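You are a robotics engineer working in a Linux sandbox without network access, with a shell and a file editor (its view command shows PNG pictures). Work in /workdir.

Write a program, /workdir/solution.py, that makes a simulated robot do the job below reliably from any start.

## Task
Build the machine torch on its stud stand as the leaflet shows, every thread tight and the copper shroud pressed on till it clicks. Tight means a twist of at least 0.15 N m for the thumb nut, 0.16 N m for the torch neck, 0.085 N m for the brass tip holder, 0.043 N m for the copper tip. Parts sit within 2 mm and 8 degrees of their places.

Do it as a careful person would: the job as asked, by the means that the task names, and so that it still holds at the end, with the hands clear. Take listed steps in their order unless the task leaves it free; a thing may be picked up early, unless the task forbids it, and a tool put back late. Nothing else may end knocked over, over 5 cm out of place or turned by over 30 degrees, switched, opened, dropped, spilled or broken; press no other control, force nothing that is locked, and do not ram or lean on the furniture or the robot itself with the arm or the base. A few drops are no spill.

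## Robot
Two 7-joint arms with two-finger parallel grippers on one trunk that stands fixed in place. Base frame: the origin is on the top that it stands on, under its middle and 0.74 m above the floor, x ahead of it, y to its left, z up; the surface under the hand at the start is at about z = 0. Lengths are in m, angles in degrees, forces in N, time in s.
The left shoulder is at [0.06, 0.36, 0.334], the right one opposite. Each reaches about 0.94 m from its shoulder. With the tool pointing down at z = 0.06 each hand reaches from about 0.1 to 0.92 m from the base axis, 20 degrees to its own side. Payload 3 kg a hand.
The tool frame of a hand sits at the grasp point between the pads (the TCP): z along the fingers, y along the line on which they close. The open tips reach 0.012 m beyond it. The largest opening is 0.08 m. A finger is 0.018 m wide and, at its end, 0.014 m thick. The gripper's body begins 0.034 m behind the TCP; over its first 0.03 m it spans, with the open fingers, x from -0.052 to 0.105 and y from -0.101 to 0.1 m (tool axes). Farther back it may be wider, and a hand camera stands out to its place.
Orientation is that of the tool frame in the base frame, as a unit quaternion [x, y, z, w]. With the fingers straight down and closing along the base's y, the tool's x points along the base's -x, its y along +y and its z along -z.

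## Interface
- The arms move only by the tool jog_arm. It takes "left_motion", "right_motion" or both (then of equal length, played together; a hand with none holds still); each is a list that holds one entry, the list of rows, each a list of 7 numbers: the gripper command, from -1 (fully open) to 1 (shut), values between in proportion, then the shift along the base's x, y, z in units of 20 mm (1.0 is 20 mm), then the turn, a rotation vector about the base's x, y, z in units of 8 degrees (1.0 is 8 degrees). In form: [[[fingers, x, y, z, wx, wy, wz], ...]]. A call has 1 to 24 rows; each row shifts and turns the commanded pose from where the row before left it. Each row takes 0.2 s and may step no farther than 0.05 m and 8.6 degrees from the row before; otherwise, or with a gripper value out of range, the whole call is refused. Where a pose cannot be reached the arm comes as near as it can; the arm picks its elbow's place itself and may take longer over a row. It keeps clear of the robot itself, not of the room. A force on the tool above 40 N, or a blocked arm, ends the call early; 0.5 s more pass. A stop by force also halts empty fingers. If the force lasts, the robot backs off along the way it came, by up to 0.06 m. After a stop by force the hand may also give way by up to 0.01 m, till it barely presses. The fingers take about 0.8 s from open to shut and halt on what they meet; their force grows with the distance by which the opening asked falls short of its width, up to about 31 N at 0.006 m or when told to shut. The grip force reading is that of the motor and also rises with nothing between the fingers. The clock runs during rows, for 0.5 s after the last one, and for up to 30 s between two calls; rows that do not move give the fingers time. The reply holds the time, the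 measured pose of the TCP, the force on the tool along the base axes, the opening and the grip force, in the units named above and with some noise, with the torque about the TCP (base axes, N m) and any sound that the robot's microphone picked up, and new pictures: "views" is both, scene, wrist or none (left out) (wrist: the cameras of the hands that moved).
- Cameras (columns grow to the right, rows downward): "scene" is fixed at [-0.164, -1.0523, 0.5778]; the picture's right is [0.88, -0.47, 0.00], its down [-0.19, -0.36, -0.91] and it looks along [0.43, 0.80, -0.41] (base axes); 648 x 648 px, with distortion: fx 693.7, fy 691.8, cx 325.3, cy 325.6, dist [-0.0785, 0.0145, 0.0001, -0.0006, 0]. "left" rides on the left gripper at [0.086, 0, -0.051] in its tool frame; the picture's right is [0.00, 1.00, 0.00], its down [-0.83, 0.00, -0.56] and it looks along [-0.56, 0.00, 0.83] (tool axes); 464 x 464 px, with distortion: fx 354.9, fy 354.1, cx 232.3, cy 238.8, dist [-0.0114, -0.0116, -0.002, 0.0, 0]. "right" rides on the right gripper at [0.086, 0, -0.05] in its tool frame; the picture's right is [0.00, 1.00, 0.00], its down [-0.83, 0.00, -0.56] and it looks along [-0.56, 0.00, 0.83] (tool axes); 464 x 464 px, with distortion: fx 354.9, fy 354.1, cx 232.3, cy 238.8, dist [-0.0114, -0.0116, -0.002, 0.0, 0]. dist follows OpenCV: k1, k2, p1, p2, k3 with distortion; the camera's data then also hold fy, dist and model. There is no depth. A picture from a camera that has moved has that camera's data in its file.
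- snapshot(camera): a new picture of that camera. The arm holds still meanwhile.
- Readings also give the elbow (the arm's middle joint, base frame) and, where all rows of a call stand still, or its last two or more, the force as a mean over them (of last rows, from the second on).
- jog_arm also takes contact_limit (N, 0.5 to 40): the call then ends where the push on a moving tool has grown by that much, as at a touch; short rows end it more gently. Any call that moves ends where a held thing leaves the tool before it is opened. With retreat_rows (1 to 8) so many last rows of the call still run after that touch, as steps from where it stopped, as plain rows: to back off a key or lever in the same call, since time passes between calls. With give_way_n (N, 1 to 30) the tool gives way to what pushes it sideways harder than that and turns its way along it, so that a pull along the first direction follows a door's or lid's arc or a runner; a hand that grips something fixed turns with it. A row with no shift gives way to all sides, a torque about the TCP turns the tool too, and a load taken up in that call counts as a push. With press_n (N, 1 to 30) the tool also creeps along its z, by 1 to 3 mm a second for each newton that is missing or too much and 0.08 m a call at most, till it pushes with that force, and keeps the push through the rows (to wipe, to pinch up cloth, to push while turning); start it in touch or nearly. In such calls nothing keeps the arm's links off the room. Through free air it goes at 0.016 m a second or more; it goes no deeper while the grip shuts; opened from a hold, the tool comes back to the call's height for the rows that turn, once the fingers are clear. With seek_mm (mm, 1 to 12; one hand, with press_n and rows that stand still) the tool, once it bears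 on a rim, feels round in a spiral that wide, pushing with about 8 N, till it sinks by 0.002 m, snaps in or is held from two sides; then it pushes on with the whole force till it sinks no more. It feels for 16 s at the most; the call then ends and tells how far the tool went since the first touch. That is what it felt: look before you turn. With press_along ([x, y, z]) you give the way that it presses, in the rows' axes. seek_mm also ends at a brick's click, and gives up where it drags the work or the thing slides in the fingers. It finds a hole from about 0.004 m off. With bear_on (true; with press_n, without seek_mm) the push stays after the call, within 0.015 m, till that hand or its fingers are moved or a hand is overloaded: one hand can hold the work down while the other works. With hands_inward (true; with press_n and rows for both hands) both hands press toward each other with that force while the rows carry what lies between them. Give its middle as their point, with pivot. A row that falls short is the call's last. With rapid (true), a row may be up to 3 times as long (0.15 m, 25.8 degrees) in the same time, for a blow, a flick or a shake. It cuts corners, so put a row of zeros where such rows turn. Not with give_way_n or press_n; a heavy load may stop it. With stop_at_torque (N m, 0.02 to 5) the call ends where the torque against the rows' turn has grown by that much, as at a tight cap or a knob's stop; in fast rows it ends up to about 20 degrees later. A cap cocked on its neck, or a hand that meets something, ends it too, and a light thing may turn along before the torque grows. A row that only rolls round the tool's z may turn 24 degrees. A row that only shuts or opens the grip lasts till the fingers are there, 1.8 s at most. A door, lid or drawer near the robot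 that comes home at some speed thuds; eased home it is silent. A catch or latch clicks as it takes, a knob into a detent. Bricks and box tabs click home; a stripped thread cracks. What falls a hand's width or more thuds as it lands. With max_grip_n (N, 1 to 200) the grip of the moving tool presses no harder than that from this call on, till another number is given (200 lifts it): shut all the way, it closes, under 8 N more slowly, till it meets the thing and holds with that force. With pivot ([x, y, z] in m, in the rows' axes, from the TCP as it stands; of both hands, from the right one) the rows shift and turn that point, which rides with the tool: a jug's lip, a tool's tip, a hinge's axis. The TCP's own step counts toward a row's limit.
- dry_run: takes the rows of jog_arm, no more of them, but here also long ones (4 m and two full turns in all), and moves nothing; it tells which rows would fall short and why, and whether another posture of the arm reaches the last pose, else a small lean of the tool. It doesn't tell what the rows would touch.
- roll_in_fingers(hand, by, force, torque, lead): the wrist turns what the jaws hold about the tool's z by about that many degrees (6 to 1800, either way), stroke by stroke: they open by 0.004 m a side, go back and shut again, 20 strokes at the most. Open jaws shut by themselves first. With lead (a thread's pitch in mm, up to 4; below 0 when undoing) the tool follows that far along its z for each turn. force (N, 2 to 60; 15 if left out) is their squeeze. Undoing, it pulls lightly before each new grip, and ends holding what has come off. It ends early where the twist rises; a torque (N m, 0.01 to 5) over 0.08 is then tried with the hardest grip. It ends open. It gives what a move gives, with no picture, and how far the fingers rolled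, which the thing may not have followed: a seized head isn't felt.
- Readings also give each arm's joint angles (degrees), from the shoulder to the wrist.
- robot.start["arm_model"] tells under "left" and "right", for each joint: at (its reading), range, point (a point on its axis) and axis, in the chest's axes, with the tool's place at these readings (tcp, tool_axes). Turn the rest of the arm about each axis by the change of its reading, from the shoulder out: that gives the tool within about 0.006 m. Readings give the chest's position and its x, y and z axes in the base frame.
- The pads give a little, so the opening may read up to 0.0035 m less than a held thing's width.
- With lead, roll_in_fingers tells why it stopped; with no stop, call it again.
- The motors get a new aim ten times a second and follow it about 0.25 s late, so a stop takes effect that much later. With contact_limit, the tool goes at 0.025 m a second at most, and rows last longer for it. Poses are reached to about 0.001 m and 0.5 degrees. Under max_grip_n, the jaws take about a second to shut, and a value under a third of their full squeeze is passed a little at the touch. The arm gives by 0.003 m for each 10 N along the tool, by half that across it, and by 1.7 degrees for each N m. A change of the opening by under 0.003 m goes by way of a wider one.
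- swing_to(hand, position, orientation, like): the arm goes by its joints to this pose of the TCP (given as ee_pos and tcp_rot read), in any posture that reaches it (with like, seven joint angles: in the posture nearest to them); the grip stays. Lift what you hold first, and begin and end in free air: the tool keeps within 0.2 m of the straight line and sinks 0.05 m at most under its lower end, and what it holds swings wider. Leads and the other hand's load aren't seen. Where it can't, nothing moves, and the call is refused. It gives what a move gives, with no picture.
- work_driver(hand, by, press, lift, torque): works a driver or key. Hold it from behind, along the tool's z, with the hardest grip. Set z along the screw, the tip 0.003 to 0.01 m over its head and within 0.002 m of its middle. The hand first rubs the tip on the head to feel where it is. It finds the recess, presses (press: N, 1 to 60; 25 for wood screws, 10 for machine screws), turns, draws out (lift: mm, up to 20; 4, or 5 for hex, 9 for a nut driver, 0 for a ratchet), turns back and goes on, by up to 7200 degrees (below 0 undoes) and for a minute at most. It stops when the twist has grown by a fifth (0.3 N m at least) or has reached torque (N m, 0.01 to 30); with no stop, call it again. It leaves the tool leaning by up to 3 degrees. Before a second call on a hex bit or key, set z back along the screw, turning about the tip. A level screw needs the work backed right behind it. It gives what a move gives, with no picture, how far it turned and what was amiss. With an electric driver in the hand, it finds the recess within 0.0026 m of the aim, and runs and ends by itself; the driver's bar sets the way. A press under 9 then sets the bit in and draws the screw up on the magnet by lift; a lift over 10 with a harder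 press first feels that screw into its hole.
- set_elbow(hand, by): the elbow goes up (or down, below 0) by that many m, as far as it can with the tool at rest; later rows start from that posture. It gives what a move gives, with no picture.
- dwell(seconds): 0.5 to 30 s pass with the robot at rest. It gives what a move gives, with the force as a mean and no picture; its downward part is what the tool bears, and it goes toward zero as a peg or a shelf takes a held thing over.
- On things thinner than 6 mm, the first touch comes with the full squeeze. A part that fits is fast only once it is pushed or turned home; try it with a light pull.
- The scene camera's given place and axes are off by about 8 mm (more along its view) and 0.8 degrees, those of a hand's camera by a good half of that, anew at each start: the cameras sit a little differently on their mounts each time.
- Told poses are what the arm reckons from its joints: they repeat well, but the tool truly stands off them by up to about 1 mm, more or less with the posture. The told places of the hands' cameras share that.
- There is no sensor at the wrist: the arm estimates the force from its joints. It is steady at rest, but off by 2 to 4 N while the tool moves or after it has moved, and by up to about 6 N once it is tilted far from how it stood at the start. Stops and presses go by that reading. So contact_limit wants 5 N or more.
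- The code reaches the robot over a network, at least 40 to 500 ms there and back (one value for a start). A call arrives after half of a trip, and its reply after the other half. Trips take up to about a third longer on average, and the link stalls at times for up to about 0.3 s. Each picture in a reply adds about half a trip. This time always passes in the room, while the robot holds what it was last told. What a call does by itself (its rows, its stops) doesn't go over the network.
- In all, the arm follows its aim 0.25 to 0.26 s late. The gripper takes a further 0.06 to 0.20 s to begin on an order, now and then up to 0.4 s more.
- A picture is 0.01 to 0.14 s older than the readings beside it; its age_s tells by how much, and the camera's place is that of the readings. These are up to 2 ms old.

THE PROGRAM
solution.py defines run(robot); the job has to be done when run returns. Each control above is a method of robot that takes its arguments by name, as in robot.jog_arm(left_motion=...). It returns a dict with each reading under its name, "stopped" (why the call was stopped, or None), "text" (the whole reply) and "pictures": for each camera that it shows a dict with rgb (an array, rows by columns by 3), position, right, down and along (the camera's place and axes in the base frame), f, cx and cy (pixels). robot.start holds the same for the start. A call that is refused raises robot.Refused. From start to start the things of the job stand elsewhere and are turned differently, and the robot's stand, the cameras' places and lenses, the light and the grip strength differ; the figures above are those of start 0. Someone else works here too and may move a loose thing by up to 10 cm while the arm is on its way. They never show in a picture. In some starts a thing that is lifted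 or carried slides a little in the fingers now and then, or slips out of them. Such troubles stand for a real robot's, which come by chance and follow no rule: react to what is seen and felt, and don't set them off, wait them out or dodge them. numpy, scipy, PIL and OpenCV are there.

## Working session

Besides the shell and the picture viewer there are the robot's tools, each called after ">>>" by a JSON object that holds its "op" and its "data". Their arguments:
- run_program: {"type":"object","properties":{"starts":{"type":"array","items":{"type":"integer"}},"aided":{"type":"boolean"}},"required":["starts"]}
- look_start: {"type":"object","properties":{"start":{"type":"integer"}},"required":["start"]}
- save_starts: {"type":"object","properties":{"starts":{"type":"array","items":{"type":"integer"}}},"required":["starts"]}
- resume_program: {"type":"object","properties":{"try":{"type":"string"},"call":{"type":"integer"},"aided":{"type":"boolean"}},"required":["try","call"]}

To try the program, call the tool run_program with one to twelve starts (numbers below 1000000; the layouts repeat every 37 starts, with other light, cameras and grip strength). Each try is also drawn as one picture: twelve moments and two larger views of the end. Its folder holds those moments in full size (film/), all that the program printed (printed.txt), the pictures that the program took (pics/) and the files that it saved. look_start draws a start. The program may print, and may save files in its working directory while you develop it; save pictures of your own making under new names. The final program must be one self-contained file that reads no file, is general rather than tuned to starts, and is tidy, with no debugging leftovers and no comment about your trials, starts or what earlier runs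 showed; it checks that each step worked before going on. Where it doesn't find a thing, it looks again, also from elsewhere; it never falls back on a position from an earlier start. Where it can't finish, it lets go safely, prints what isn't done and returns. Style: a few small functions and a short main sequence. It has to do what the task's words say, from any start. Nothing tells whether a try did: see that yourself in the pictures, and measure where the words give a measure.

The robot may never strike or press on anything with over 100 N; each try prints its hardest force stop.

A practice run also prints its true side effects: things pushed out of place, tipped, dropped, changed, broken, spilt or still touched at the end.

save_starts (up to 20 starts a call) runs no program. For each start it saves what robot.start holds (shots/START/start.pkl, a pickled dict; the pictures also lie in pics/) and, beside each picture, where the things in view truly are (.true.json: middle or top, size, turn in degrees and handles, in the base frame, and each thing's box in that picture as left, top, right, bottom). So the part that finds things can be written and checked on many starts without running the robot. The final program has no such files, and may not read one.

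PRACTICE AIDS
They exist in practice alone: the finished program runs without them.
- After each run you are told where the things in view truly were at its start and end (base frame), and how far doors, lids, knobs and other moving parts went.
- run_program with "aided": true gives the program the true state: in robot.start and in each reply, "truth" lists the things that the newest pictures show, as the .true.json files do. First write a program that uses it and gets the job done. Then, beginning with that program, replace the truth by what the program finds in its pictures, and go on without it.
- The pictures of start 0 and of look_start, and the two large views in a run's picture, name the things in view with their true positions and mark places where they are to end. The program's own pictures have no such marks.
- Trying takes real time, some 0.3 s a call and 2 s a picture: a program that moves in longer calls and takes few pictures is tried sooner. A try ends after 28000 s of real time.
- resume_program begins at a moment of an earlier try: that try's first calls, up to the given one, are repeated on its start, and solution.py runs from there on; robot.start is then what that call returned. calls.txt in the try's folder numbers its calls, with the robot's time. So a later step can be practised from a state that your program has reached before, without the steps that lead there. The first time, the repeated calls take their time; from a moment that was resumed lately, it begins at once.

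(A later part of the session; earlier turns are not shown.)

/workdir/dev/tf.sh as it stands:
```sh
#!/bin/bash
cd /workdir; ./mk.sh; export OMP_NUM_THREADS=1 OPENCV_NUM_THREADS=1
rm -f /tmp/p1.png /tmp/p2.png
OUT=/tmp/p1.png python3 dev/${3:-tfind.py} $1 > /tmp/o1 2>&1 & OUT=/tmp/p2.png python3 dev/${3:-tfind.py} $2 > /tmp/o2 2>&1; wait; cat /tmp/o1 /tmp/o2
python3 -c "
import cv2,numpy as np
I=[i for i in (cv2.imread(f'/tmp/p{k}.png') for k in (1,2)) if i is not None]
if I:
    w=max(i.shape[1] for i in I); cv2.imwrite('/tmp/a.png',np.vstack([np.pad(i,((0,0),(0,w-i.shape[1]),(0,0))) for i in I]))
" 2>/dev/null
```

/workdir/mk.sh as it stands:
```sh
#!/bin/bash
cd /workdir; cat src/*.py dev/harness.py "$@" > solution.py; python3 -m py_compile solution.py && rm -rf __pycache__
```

>>> {"op": "run_program", "data": {"starts": [12,13,14,16,17,19,20,21,23,26,27,29]}}

```text
start 12: the program ran to its end; ended at 112 s after 89 calls; force stops 0; side effects: none; picture: runs/024_start12/film.png
truly, at the start (base frame, m): insulating plate middle [0.209, 0.273, 0.023], turned -90.0 degrees; spring housing middle [0.41, 0.468, 0.016], turned -6.0 degrees; die spring middle [0.189, 0.126, 0.012], turned -58.0 degrees; die spring middle [0.307, 0.225, 0.024], turned 161.0 degrees; die spring middle [0.358, 0.384, 0.024], turned 161.0 degrees; die spring middle [0.489, 0.267, 0.012], turned 46.0 degrees; neck plate middle [0.443, 0.026, 0.019], turned -102.0 degrees; insulator ring middle [0.25, -0.014, 0.013], turned -126.0 degrees; gas diffuser middle [0.418, -0.347, 0.01], turned -20.0 degrees; thumb nut middle [0.397, -0.283, 0.02], turned 128.0 degrees; thumb nut middle [0.28, -0.064, 0.016], turned -79.0 degrees; torch neck middle [0.271, -0.149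, 0.055], turned 85.0 degrees; brass tip holder middle [0.165, -0.012, 0.012], turned 160.0 degrees; copper tip middle [0.236, -0.275, 0.027], turned 71.0 degrees; copper shroud middle [0.167, -0.136, 0.029], turned -179.0 degrees; leaflet middle [0.622, 0.009, 0.133], turned -92.0 degrees
truly, at the end (base frame, m): insulating plate middle [0.209, 0.273, 0.023], turned -90.0 degrees; spring housing middle [0.41, 0.468, 0.016], turned -6.0 degrees; die spring middle [0.189, 0.126, 0.012], turned -58.0 degrees; die spring middle [0.307, 0.225, 0.024], turned 161.0 degrees; die spring middle [0.358, 0.384, 0.024], turned 161.0 degrees; neck plate middle [0.443, 0.026, 0.019], turned -102.0 degrees; insulator ring middle [0.25, -0.014, 0.013], turned -126.0 degrees; gas diffuser middle [0.418, -0.347, 0.01], turned -20.0 degrees; thumb nut middle [0.397, -0.283, 0.02], turned 128.0 degrees; thumb nut middle [0.28, -0.064, 0.016], turned -79.0 degrees; torch neck middle [0.271, -0.149, 0.055], turned 85.0 degrees; brass tip holder middle [0.165, -0.012, 0.012], turned 160.0 degrees; copper tip middle [0.236, -0.275, 0.027], turned 71.0 degrees; copper shroud middle [0.167, -0.136, 0.029], turned -179.0 degrees; blue plate board middle [0.292, 0.326, 0.013], turned -90.0 degrees; leaflet middle [0.622, 0.009, 0.133], turned -92.0 degrees

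start 13: the program ran to its end; ended at 109 s after 87 calls; force stops 0; side effects: none; picture: runs/024_start13/film.png
truly, at the start (base frame, m): insulating plate middle [0.24, 0.186, 0.023], turned -82.0 degrees; spring housing middle [0.344, 0.381, 0.022], turned 9.0 degrees; die spring middle [0.482, 0.303, 0.012], turned -42.0 degrees; die spring middle [0.208, -0.003, 0.012], turned -131.0 degrees; die spring middle [0.194, 0.062, 0.012], turned 41.0 degrees; die spring middle [0.439, 0.023, 0.012], turned 46.0 degrees; neck plate middle [0.359, 0.058, 0.019], turned 111.0 degrees; insulator ring middle [0.389, -0.063, 0.005], turned 169.0 degrees; gas diffuser middle [0.251, 0.018, 0.018], turned -93.0 degrees; thumb nut middle [0.188, -0.139, 0.008], turned 51.0 degrees; thumb nut middle [0.398, -0.168, 0.02], turned 161.0 degrees; torch neck middle [0.186, -0.313, 0.043], turned -164.0 degrees; brass tip holder middle [0.357, -0.392, 0.012], turned -144.0 degrees; copper tip middle [0.257, -0.093, 0.013], turned -81.0 degrees; copper shroud middle [0.474, -0.286, 0.029], turned 115.0 degrees; leaflet middle [0.632, -0.001, 0.133], turned -99.0 degrees
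truly, at the end (base frame, m): insulating plate middle [0.24, 0.186, 0.023], turned -82.0 degrees; spring housing middle [0.344, 0.381, 0.022], turned 9.0 degrees; die spring middle [0.482, 0.303, 0.012], turned -42.0 degrees; die spring middle [0.208, -0.003, 0.012], turned -131.0 degrees; die spring middle [0.194, 0.062, 0.012], turned 41.0 degrees; die spring middle [0.439, 0.023, 0.012], turned 46.0 degrees; neck plate middle [0.359, 0.058, 0.019], turned 111.0 degrees; gas diffuser middle [0.251, 0.018, 0.018], turned -93.0 degrees; thumb nut middle [0.188, -0.139, 0.008], turned 51.0 degrees; thumb nut middle [0.398, -0.168, 0.02], turned 161.0 degrees; torch neck middle [0.186, -0.313, 0.043], turned -164.0 degrees; brass tip holder middle [0.357, -0.392, 0.012], turned -144.0 degrees; copper tip middle [0.257, -0.093, 0.013], turned -81.0 degrees; copper shroud middle [0.474, -0.286, 0.029], turned 115.0 degrees; blue plate board middle [0.314, 0.25, 0.013], turned -82.0 degrees; leaflet middle [0.632, -0.001, 0.133], turned -99.0 degrees

start 14: the program ran to its end; ended at 133 s after 88 calls; force stops 0; side effects: none; picture: runs/024_start14/film.png
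truly, at the start (base frame, m): insulating plate middle [0.26, 0.215, 0.023], turned -90.0 degrees; spring housing middle [0.35, 0.467, 0.008], turned 152.0 degrees; die spring middle [0.264, 0.122, 0.012], turned -143.0 degrees; die spring middle [0.341, 0.057, 0.012], turned 162.0 degrees; die spring middle [0.172, 0.178, 0.012], turned -14.0 degrees; die spring middle [0.281, 0.331, 0.024], turned 116.0 degrees; neck plate middle [0.393, 0.253, 0.032], turned -54.0 degrees; insulator ring middle [0.29, -0.182, 0.017], turned -164.0 degrees; gas diffuser middle [0.173, -0.222, 0.01], turned -17.0 degrees; thumb nut middle [0.429, 0.034, 0.008], turned -176.0 degrees; thumb nut middle [0.353, -0.126, 0.02], turned 110.0 degrees; torch neck middle [0.401, -0.346, 0.043], turned 115.0 degrees; brass tip holder middle [0.459, -0.189, 0.012], turned 25.0 degrees; copper tip middle [0.31, -0.15, 0.027], turned -162.0 degrees; copper shroud middle [0.221, -0.041, 0.013], turned -92.0 degrees; leaflet middle [0.621, 0.003, 0.133], turned -92.0 degrees
truly, at the end (base frame, m): insulating plate middle [0.26, 0.215, 0.023], turned -90.0 degrees; spring housing middle [0.35, 0.467, 0.008], turned 152.0 degrees; die spring middle [0.264, 0.122, 0.012], turned -143.0 degrees; die spring middle [0.341, 0.057, 0.012], turned 162.0 degrees; die spring middle [0.172, 0.178, 0.012], turned -14.0 degrees; die spring middle [0.281, 0.331, 0.024], turned 116.0 degrees; neck plate middle [0.393, 0.253, 0.032], turned -54.0 degrees; insulator ring middle [0.29, -0.182, 0.017], turned -164.0 degrees; gas diffuser middle [0.173, -0.222, 0.01], turned -17.0 degrees; thumb nut middle [0.429, 0.034, 0.008], turned -176.0 degrees; thumb nut middle [0.353, -0.126, 0.02], turned 110.0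 degrees; torch neck middle [0.401, -0.346, 0.043], turned 115.0 degrees; brass tip holder middle [0.459, -0.189, 0.012], turned 25.0 degrees; copper tip middle [0.31, -0.15, 0.027], turned -162.0 degrees; copper shroud middle [0.221, -0.041, 0.013], turned -92.0 degrees; blue plate board middle [0.343, 0.269, 0.013], turned -90.0 degrees

start 16: the program ran to its end; ended at 127 s after 85 calls; force stops 0; side effects: none; picture: runs/024_start16/film.png
truly, at the start (base frame, m): insulating plate middle [0.235, 0.162, 0.023], turned -93.0 degrees; spring housing middle [0.492, 0.222, 0.008], turned 93.0 degrees; die spring middle [0.346, 0.139, 0.024], turned -149.0 degrees; die spring middle [0.297, 0.323, 0.024], turned -109.0 degrees; die spring middle [0.23, -0.052, 0.006], turned 82.0 degrees; die spring middle [0.421, 0.255, 0.024], turned 33.0 degrees; neck plate middle [0.39, 0.369, 0.026], turned -106.0 degrees; insulator ring middle [0.231, -0.326, 0.017], turned 79.0 degrees; gas diffuser middle [0.37, -0.342, 0.022], turned -10.0 degrees; thumb nut middle [0.432, -0.149, 0.008], turned 113.0 degrees; thumb nut middle [0.272, -0.472, 0.008], turned 23.0 degrees; torch neck middle [0.24, -0.415, 0.055], turned 77.0 degrees; brass tip holder middle [0.358, -0.386, 0.024], turned -36.0 degrees; copper tip middle [0.474, -0.298, 0.015], turned -84.0 degrees; copper shroud middle [0.214, -0.159, 0.029], turned -30.0 degrees; leaflet middle [0.624, -0.078, 0.133], turned -87.0 degrees
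truly, at the end (base frame, m): insulating plate middle [0.235, 0.162, 0.023], turned -93.0 degrees; spring housing middle [0.492, 0.222, 0.008], turned 93.0 degrees; die spring middle [0.346, 0.139, 0.024], turned -149.0 degrees; die spring middle [0.297, 0.323, 0.024], turned -109.0 degrees; die spring middle [0.23, -0.052, 0.006], turned 82.0 degrees; die spring middle [0.421, 0.255, 0.024], turned 33.0 degrees; neck plate middle [0.39, 0.369, 0.026], turned -106.0 degrees; insulator ring middle [0.231, -0.326, 0.017], turned 79.0 degrees; gas diffuser middle [0.37, -0.342, 0.022], turned -10.0 degrees; thumb nut middle [0.432, -0.149, 0.008], turned 113.0 degrees; thumb nut middle [0.272, -0.472, 0.008], turned 23.0 degrees; torch neck middle [0.24, -0.415, 0.055], turned 77.0 degrees; brass tip holder middle [0.358, -0.386, 0.024], turned -36.0 degrees; copper tip middle [0.474, -0.298, 0.015], turned -84.0 degrees; copper shroud middle [0.214, -0.159, 0.029], turned -30.0 degrees; blue plate board middle [0.319, 0.212, 0.013], turned -93.0 degrees

start 17: the program ran to its end; ended at 129 s after 90 calls; force stops 0; side effects: none; picture: runs/024_start17/film.png
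truly, at the start (base frame, m): insulating plate middle [0.246, 0.308, 0.023], turned -90.0 degrees; spring housing middle [0.19, 0.124, 0.008], turned -52.0 degrees; die spring middle [0.505, 0.37, 0.012], turned -115.0 degrees; die spring middle [0.47, 0.408, 0.012], turned 97.0 degrees; die spring middle [0.413, 0.447, 0.024], turned -59.0 degrees; die spring middle [0.184, 0.211, 0.012], turned 14.0 degrees; neck plate middle [0.271, 0.565, 0.019], turned -135.0 degrees; insulator ring middle [0.161, -0.208, 0.005], turned -141.0 degrees; gas diffuser middle [0.433, -0.136, 0.022], turned -2.0 degrees; thumb nut middle [0.234, 0.022, 0.008], turned 109.0 degrees; thumb nut middle [0.296, 0.027, 0.01], turned 74.0 degrees; torch neck middle [0.167, -0.057, 0.043], turned -43.0 degrees; brass tip holder middle [0.223, -0.221, 0.012], turned 139.0 degrees; copper tip middle [0.332, -0.106, 0.027], turned -28.0 degrees; copper shroud middle [0.433, -0.041, 0.041], turned -30.0 degrees; leaflet middle [0.616, 0.017, 0.133], turned -99.0 degrees
truly, at the end (base frame, m): insulating plate middle [0.246, 0.308, 0.023], turned -90.0 degrees; spring housing middle [0.19, 0.124, 0.008], turned -52.0 degrees; die spring middle [0.47, 0.408, 0.012], turned 97.0 degrees; die spring middle [0.184, 0.211, 0.012], turned 14.0 degrees; insulator ring middle [0.161, -0.208, 0.005], turned -141.0 degrees; gas diffuser middle [0.433, -0.136, 0.022], turned -2.0 degrees; thumb nut middle [0.234, 0.022, 0.008], turned 109.0 degrees; thumb nut middle [0.296, 0.027, 0.01], turned 74.0 degrees; torch neck middle [0.167, -0.057, 0.043], turned -43.0 degrees; brass tip holder middle [0.223, -0.221, 0.012], turned 139.0 degrees; copper tip middle [0.332, -0.106, 0.027], turned -28.0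 degrees; copper shroud middle [0.433, -0.041, 0.041], turned -30.0 degrees; blue plate board middle [0.329, 0.362, 0.013], turned -90.0 degrees; blue neck board middle [0.335, -0.099, 0.011], turned -90.0 degrees; leaflet middle [0.616, 0.017, 0.133], turned -99.0 degrees; rusty roll middle [0.415, -1.04, 0.023], turned -90.0 degrees

start 19: the program ran to its end; ended at 137 s after 85 calls; force stops 0; side effects: none; picture: runs/024_start19/film.png
truly, at the start (base frame, m): insulating plate middle [0.26, 0.115, 0.023], turned -90.0 degrees; spring housing middle [0.16, -0.076, 0.008], turned -15.0 degrees; die spring middle [0.243, 0.023, 0.006], turned 38.0 degrees; die spring middle [0.435, 0.242, 0.024], turned -37.0 degrees; die spring middle [0.47, 0.023, 0.012], turned 26.0 degrees; die spring middle [0.245, 0.325, 0.012], turned 117.0 degrees; neck plate middle [0.383, 0.146, 0.032], turned 112.0 degrees; insulator ring middle [0.151, -0.175, 0.005], turned -171.0 degrees; gas diffuser middle [0.173, -0.193, 0.01], turned -90.0 degrees; thumb nut middle [0.464, -0.204, 0.008], turned -74.0 degrees; thumb nut middle [0.376, -0.367, 0.02], turned -152.0 degrees; torch neck middle [0.29, -0.299, 0.055], turned -153.0 degrees; brass tip holder middle [0.358, 0.014, 0.012], turned 84.0 degrees; copper tip middle [0.479, -0.332, 0.015], turned 106.0 degrees; copper shroud middle [0.449, -0.382, 0.029], turned -11.0 degrees; leaflet middle [0.622, -0.139, 0.133], turned -83.0 degrees
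truly, at the end (base frame, m): insulating plate middle [0.26, 0.115, 0.023], turned -90.0 degrees; spring housing middle [0.16, -0.076, 0.008], turned -15.0 degrees; die spring middle [0.243, 0.023, 0.006], turned 38.0 degrees; die spring middle [0.47, 0.023, 0.012], turned 26.0 degrees; die spring middle [0.245, 0.325, 0.012], turned 117.0 degrees; neck plate middle [0.383, 0.146, 0.032], turned 112.0 degrees; insulator ring middle [0.151, -0.175, 0.005], turned -171.0 degrees; gas diffuser middle [0.173, -0.193, 0.01], turned -90.0 degrees; thumb nut middle [0.464, -0.204, 0.008], turned -74.0 degrees; thumb nut middle [0.376, -0.367, 0.02], turned -152.0 degrees; torch neck middle [0.29, -0.299, 0.055], turned -153.0 degrees; brass tip holder middle [0.358, 0.014, 0.012], turned 84.0 degrees; copper tip middle [0.479, -0.332, 0.015], turned 106.0 degrees; copper shroud middle [0.449, -0.382, 0.029], turned -11.0 degrees; blue plate board middle [0.343, 0.169, 0.013], turned -90.0 degrees; leaflet middle [0.622, -0.139, 0.133], turned -83.0 degrees

start 20: the program ran to its end; ended at 122 s after 89 calls; force stops 0; side effects: none; picture: runs/024_start20/film.png
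truly, at the start (base frame, m): insulating plate middle [0.222, 0.279, 0.023], turned -86.0 degrees; spring housing middle [0.23, 0.531, 0.008], turned -117.0 degrees; die spring middle [0.112, 0.236, 0.012], turned 146.0 degrees; die spring middle [0.218, 0.169, 0.012], turned 59.0 degrees; die spring middle [0.111, 0.143, 0.012], turned -20.0 degrees; die spring middle [0.291, 0.201, 0.012], turned 107.0 degrees; neck plate middle [0.434, 0.438, 0.026], turned -26.0 degrees; insulator ring middle [0.096, 0.101, 0.005], turned 111.0 degrees; gas diffuser middle [0.203, 0.093, 0.018], turned 93.0 degrees; thumb nut middle [0.383, 0.036, 0.008], turned -162.0 degrees; thumb nut middle [0.296, 0.097, 0.011], turned -96.0 degrees; torch neck middle [0.336, -0.198, 0.043], turned 119.0 degrees; brass tip holder middle [0.124, -0.224, 0.024], turned -22.0 degrees; copper tip middle [0.23, -0.093, 0.027], turned 73.0 degrees; copper shroud middle [0.167, -0.021, 0.029], turned -110.0 degrees; leaflet middle [0.581, 0.041, 0.133], turned -85.0 degrees
truly, at the end (base frame, m): insulating plate middle [0.222, 0.279, 0.023], turned -86.0 degrees; spring housing middle [0.23, 0.531, 0.008], turned -117.0 degrees; die spring middle [0.112, 0.236, 0.012], turned 146.0 degrees; die spring middle [0.218, 0.169, 0.012], turned 59.0 degrees; die spring middle [0.111, 0.143, 0.012], turned -20.0 degrees; die spring middle [0.291, 0.201, 0.012], turned 107.0 degrees; neck plate middle [0.434, 0.438, 0.026], turned -26.0 degrees; insulator ring middle [0.096, 0.101, 0.005], turned 111.0 degrees; gas diffuser middle [0.203, 0.093, 0.018], turned 93.0 degrees; thumb nut middle [0.383, 0.036, 0.008], turned -162.0 degrees; thumb nut middle [0.296, 0.097, 0.011], turned -96.0 degrees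; torch neck middle [0.336, -0.198, 0.043], turned 119.0 degrees; brass tip holder middle [0.124, -0.224, 0.024], turned -22.0 degrees; copper tip middle [0.23, -0.093, 0.027], turned 73.0 degrees; copper shroud middle [0.167, -0.021, 0.029], turned -110.0 degrees; blue plate board middle [0.3, 0.339, 0.013], turned -86.0 degrees

start 21: the program ran to its end; ended at 130 s after 89 calls; force stops 0; side effects: none; picture: runs/024_start21/film.png
truly, at the start (base frame, m): insulating plate middle [0.261, 0.23, 0.023], turned -88.0 degrees; spring housing middle [0.354, -0.095, 0.016], turned 43.0 degrees; die spring middle [0.213, 0.416, 0.012], turned -39.0 degrees; die spring middle [0.313, 0.091, 0.02], turned 43.0 degrees; die spring middle [0.488, 0.293, 0.012], turned 177.0 degrees; die spring middle [0.192, 0.298, 0.012], turned -110.0 degrees; neck plate middle [0.393, 0.187, 0.031], turned 7.0 degrees; insulator ring middle [0.147, 0.045, 0.005], turned -165.0 degrees; gas diffuser middle [0.366, 0.069, 0.01], turned 40.0 degrees; thumb nut middle [0.272, -0.325, 0.011], turned -5.0 degrees; thumb nut middle [0.417, -0.304, 0.02], turned 77.0 degrees; torch neck middle [0.413, -0.206, 0.055], turned -178.0 degrees; brass tip holder middle [0.167, -0.007, 0.012], turned -64.0 degrees; copper tip middle [0.306, -0.211, 0.027], turned -91.0 degrees; copper shroud middle [0.31, -0.292, 0.041], turned 177.0 degrees; blue plate board middle [0.342, 0.286, 0.013], turned -88.0 degrees
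truly, at the end (base frame, m): insulating plate middle [0.261, 0.23, 0.023], turned -88.0 degrees; spring housing middle [0.354, -0.095, 0.016], turned 43.0 degrees; die spring middle [0.213, 0.416, 0.012], turned -39.0 degrees; die spring middle [0.313, 0.091, 0.02], turned 43.0 degrees; die spring middle [0.192, 0.298, 0.012], turned -110.0 degrees; neck plate middle [0.393, 0.187, 0.031], turned 7.0 degrees; insulator ring middle [0.147, 0.045, 0.005], turned -165.0 degrees; gas diffuser middle [0.366, 0.069, 0.01], turned 40.0 degrees; thumb nut middle [0.272, -0.325, 0.011], turned -5.0 degrees; thumb nut middle [0.417, -0.304, 0.02], turned 77.0 degrees; torch neck middle [0.413, -0.206, 0.055], turned -178.0 degrees; brass tip holder middle [0.167, -0.007, 0.012], turned -64.0 degrees; copper tip middle [0.306, -0.211, 0.027], turned -91.0 degrees; copper shroud middle [0.31, -0.292, 0.041], turned 177.0 degrees; blue plate board middle [0.342, 0.286, 0.013], turned -88.0 degrees; leaflet middle [0.583, 0.041, 0.133], turned -91.0 degrees

start 23: the program ran to its end; ended at 120 s after 88 calls; force stops 0; side effects: none; picture: runs/024_start23/film.png
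truly, at the start (base frame, m): insulating plate middle [0.263, 0.406, 0.023], turned -90.0 degrees; spring housing middle [0.358, 0.487, 0.028], turned -97.0 degrees; die spring middle [0.197, 0.346, 0.012], turned -78.0 degrees; die spring middle [0.419, 0.424, 0.024], turned 72.0 degrees; die spring middle [0.411, 0.509, 0.024], turned -161.0 degrees; die spring middle [0.279, 0.628, 0.012], turned -68.0 degrees; neck plate middle [0.216, 0.553, 0.026], turned -14.0 degrees; insulator ring middle [0.404, 0.254, 0.005], turned -162.0 degrees; gas diffuser middle [0.347, 0.177, 0.01], turned 62.0 degrees; thumb nut middle [0.15, -0.021, 0.011], turned 101.0 degrees; thumb nut middle [0.232, -0.153, 0.02], turned 120.0 degrees; torch neck middle [0.199, 0.252, 0.043], turned -121.0 degrees; brass tip holder middle [0.431, 0.294, 0.012], turned -159.0 degrees; copper tip middle [0.305, 0.011, 0.027], turned 3.0 degrees; copper shroud middle [0.354, 0.073, 0.041], turned 109.0 degrees; leaflet middle [0.596, 0.12, 0.133], turned -89.0 degrees
truly, at the end (base frame, m): insulating plate middle [0.263, 0.406, 0.023], turned -90.0 degrees; die spring middle [0.197, 0.346, 0.012], turned -78.0 degrees; die spring middle [0.419, 0.424, 0.024], turned 72.0 degrees; gas diffuser middle [0.347, 0.177, 0.01], turned 62.0 degrees; thumb nut middle [0.15, -0.021, 0.011], turned 101.0 degrees; thumb nut middle [0.232, -0.153, 0.02], turned 120.0 degrees; torch neck middle [0.199, 0.252, 0.043], turned -121.0 degrees; copper tip middle [0.305, 0.011, 0.027], turned 3.0 degrees; copper shroud middle [0.354, 0.073, 0.041], turned 109.0 degrees; blue neck board middle [0.291, -0.04, 0.011], turned -75.0 degrees; leaflet middle [0.596, 0.12, 0.133], turned -89.0 degrees; rusty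 roll middle [0.415, -0.94, 0.023], turned -90.0 degrees; green roll board middle [0.34, -0.941, 0.013], turned -90.0 degrees; new roll middle [0.265, -0.94, 0.023], turned -90.0 degrees; rusty roll middle [0.415, -1.015, 0.023], turned -90.0 degrees; blue plate board middle [0.345, 0.459, 0.013], turned -90.0 degrees

start 26: the program ran to its end; ended at 132 s after 84 calls; force stops 0; side effects: none; picture: runs/024_start26/film.png
truly, at the start (base frame, m): insulating plate middle [0.255, 0.039, 0.023], turned -94.0 degrees; spring housing middle [0.335, 0.273, 0.014], turned 71.0 degrees; die spring middle [0.411, 0.31, 0.012], turned -77.0 degrees; die spring middle [0.397, 0.084, 0.024], turned 90.0 degrees; die spring middle [0.235, 0.294, 0.012], turned 34.0 degrees; die spring middle [0.364, -0.053, 0.012], turned 50.0 degrees; neck plate middle [0.461, 0.2, 0.019], turned 146.0 degrees; insulator ring middle [0.477, -0.354, 0.005], turned 174.0 degrees; gas diffuser middle [0.419, -0.501, 0.01], turned 105.0 degrees; thumb nut middle [0.415, -0.116, 0.008], turned -16.0 degrees; thumb nut middle [0.435, -0.29, 0.02], turned -63.0 degrees; torch neck middle [0.175, -0.28, 0.014], turned -102.0 degrees; brass tip holder middle [0.436, -0.227, 0.012], turned -14.0 degrees; copper tip middle [0.168, -0.158, 0.015], turned -64.0 degrees; copper shroud middle [0.204, -0.236, 0.013], turned -88.0 degrees; leaflet middle [0.635, -0.123, 0.133], turned -82.0 degrees
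truly, at the end (base frame, m): insulating plate middle [0.255, 0.039, 0.023], turned -94.0 degrees; spring housing middle [0.335, 0.273, 0.014], turned 71.0 degrees; die spring middle [0.397, 0.084, 0.024], turned 90.0 degrees; die spring middle [0.235, 0.294, 0.012], turned 34.0 degrees; die spring middle [0.364, -0.053, 0.012], turned 50.0 degrees; insulator ring middle [0.477, -0.354, 0.005], turned 174.0 degrees; gas diffuser middle [0.419, -0.501, 0.01], turned 105.0 degrees; thumb nut middle [0.415, -0.116, 0.008], turned -16.0 degrees; thumb nut middle [0.435, -0.29, 0.02], turned -63.0 degrees; torch neck middle [0.175, -0.28, 0.014], turned -102.0 degrees; brass tip holder middle [0.436, -0.227, 0.012], turned -14.0 degrees; copper tip middle [0.168, -0.158, 0.015], turned -64.0 degrees; copper shroud middle [0.204, -0.236, 0.013], turned -88.0 degrees; blue plate board middle [0.34, 0.088, 0.013], turned -94.0 degrees; leaflet middle [0.635, -0.123, 0.133], turned -82.0 degrees

start 27: the program ran to its end; ended at 139 s after 88 calls; force stops 0; side effects: none; picture: runs/024_start27/film.png
truly, at the start (base frame, m): insulating plate middle [0.21, 0.165, 0.023], turned -90.0 degrees; spring housing middle [0.308, 0.312, 0.026], turned 98.0 degrees; die spring middle [0.194, 0.4, 0.012], turned -113.0 degrees; die spring middle [0.453, 0.226, 0.012], turned -13.0 degrees; die spring middle [0.149, 0.278, 0.012], turned -179.0 degrees; die spring middle [0.143, 0.175, 0.012], turned 160.0 degrees; neck plate middle [0.3, 0.019, 0.02], turned 101.0 degrees; insulator ring middle [0.354, -0.084, 0.005], turned -65.0 degrees; gas diffuser middle [0.186, -0.024, 0.01], turned 105.0 degrees; thumb nut middle [0.351, -0.296, 0.02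], turned 133.0 degrees; thumb nut middle [0.233, -0.172, 0.008], turned -157.0 degrees; torch neck middle [0.23, -0.229, 0.055], turned 137.0 degrees; brass tip holder middle [0.268, -0.211, 0.024], turned -69.0 degrees; copper tip middle [0.232, 0.054, 0.023], turned 112.0 degrees; copper shroud middle [0.141, -0.195, 0.029], turned -157.0 degrees; leaflet middle [0.559, -0.028, 0.133], turned -94.0 degrees
truly, at the end (base frame, m): insulating plate middle [0.21, 0.165, 0.023], turned -90.0 degrees; spring housing middle [0.308, 0.312, 0.026], turned 98.0 degrees; die spring middle [0.194, 0.4, 0.012], turned -113.0 degrees; die spring middle [0.149, 0.278, 0.012], turned -179.0 degrees; die spring middle [0.143, 0.175, 0.012], turned 160.0 degrees; neck plate middle [0.3, 0.019, 0.02], turned 101.0 degrees; insulator ring middle [0.354, -0.084, 0.005], turned -65.0 degrees; gas diffuser middle [0.186, -0.024, 0.01], turned 105.0 degrees; thumb nut middle [0.351, -0.296, 0.02], turned 133.0 degrees; thumb nut middle [0.233, -0.172, 0.008], turned -157.0 degrees; torch neck middle [0.23, -0.229, 0.055], turned 137.0 degrees; brass tip holder middle [0.268, -0.211, 0.024], turned -69.0 degrees; copper tip middle [0.232, 0.054, 0.023], turned 112.0 degrees; copper shroud middle [0.141, -0.195, 0.029], turned -157.0 degrees; blue plate board middle [0.292, 0.219, 0.013], turned -90.0 degrees; leaflet middle [0.559, -0.028, 0.133], turned -94.0 degrees

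start 29: the program ran to its end; ended at 155 s after 87 calls; force stops 0; side effects: none; picture: runs/024_start29/film.png
truly, at the start (base frame, m): insulating plate middle [0.254, 0.245, 0.023], turned -88.0 degrees; spring housing middle [0.383, 0.49, 0.014], turned 63.0 degrees; die spring middle [0.456, 0.101, 0.012], turned -95.0 degrees; die spring middle [0.324, -0.008, 0.02], turned -119.0 degrees; die spring middle [0.333, 0.287, 0.024], turned 117.0 degrees; die spring middle [0.178, 0.157, 0.012], turned 13.0 degrees; neck plate middle [0.414, 0.25, 0.032], turned -88.0 degrees; insulator ring middle [0.135, 0.043, 0.005], turned 121.0 degrees; gas diffuser middle [0.2, -0.315, 0.01], turned -156.0 degrees; thumb nut middle [0.309, -0.052, 0.016], turned 178.0 degrees; thumb nut middle [0.232, 0.038, 0.011], turned -90.0 degrees; torch neck middle [0.231, -0.219, 0.055], turned 123.0 degrees; brass tip holder middle [0.47, -0.201, 0.012], turned -167.0 degrees; copper tip middle [0.413, -0.114, 0.027], turned -96.0 degrees; copper shroud middle [0.419, -0.248, 0.041], turned -117.0 degrees; leaflet middle [0.636, 0.032, 0.133], turned -88.0 degrees
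truly, at the end (base frame, m): insulating plate middle [0.254, 0.245, 0.023], turned -88.0 degrees; spring housing middle [0.383, 0.49, 0.014], turned 63.0 degrees; die spring middle [0.456, 0.101, 0.012], turned -95.0 degrees; die spring middle [0.324, -0.008, 0.02], turned -119.0 degrees; die spring middle [0.333, 0.287, 0.024], turned 117.0 degrees; die spring middle [0.178, 0.157, 0.012], turned 13.0 degrees; neck plate middle [0.414, 0.25, 0.032], turned -88.0 degrees; insulator ring middle [0.135, 0.043, 0.005], turned 121.0 degrees; gas diffuser middle [0.2, -0.315, 0.01], turned -156.0 degrees; thumb nut middle [0.309, -0.052, 0.016], turned 178.0 degrees; thumb nut middle [0.232, 0.038, 0.011], turned -90.0 degrees; torch neck middle [0.231, -0.219, 0.055], turned 123.0 degrees; brass tip holder middle [0.47, -0.201, 0.012], turned -167.0 degrees; copper tip middle [0.413, -0.114, 0.027], turned -96.0 degrees; copper shroud middle [0.419, -0.248, 0.041], turned -117.0 degrees; blue plate board middle [0.334, 0.301, 0.013], turned -88.0 degrees
```

```bash
cd /workdir && cp solution.py /tmp/survey_solution.py; dev/tf.sh 12,13,14,16,17,19 20,21,23,26,27,29; cp /tmp/survey_solution.py solution.py
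```

```text
12 20s board 59 board 72 stand 67 plate 78 plate 66 housi 71 shrou 72 [31] neck 56 ring 72 sprin 78 73 66 59 [51] tip 66 holde 78 [29] nut 78 52 [40] diffu 65 [37]
13 21s board 44 board 54 stand 55 plate 62 plate 58 housi 70 shrou 61 [29] neck 66 ring 66 sprin 55 54 48 47 [43] tip 67 holde 66 nut 77 77 [49] diffu 74 [31]
14 19s board 42 board 66 stand 69 plate 74 plate 74 housi 85 shrou 69 neck 58 ring 66 sprin 74 69 64 54 [51] tip 72 holde 70 [26] nut 72 54 [42] diffu 60 [36]
16 20s board 52 board 49 stand 64 plate 73 plate 63 [27] housi 66 shrou 79 neck 69 ring 68 sprin 74 72 71 48 [38] tip 70 holde 69 [34] nut 57 51 [43] diffu 68 [37]
17 19s board 51 board 57 stand 68 plate 75 plate 70 housi 69 shrou 77 [27] neck 76 ring 80 sprin 72 58 57 55 [51] tip 71 holde 74 [27] nut 54 45 [46] diffu 82 [35]
19 21s board 34 board 67 stand 62 plate 69 plate 66 [26] housi 69 shrou 74 neck 70 ring 77 sprin 67 62 60 51 [46] tip 75 holde 80 nut 77 38 !!d=5 t38/0 [40] diffu 57 [37]
20 20s board 57 board 58 stand 68 plate 76 plate 66 housi 84 [29] shrou 75 neck 47 ring 80 sprin 74 64 62 56 tip 77 holde 43 [32] nut 60 49 [34] diffu 71 [43]
21 19s board 43 board 53 stand 72 plate 73 plate 60 housi 81 shrou 80 neck 73 ring 76 sprin 70 57 55 54 [48] tip 79 holde 79 [33] nut 75 53 [44] diffu 77 [35]
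23 22s board !!MISSING1 board 68 stand 72 plate 67 plate 51 [27] housi 81 [41] shrou 78 neck 72 ring 76 sprin 70 64 39 34 !!d=7 t40/0 [49] tip 82 holde 77 [37] nut 68 60 [42] diffu 77 [42]
26 19s board 38 board 50 stand 63 plate 62 plate 73 [30] housi 61 shrou 76 neck 70 ring 85 sprin 70 70 65 56 [49] tip 77 holde 83 nut 74 56 [48] diffu 79 [35]
27 23s board 38 board 58 stand 58 plate 80 plate 41 housi 76 shrou 77 neck 75 ring 76 sprin 60 58 52 52 [34] tip 61 holde 70 [29] nut 77 54 [34] diffu 63 [33]
29 18s board 42 board 68 stand 73 plate 78 plate 75 housi 79 shrou 79 neck 78 ring 85 sprin 70 63 61 58 [55] tip 80 holde 76 [27] nut 69 51 [37] diffu 68 [39]
```

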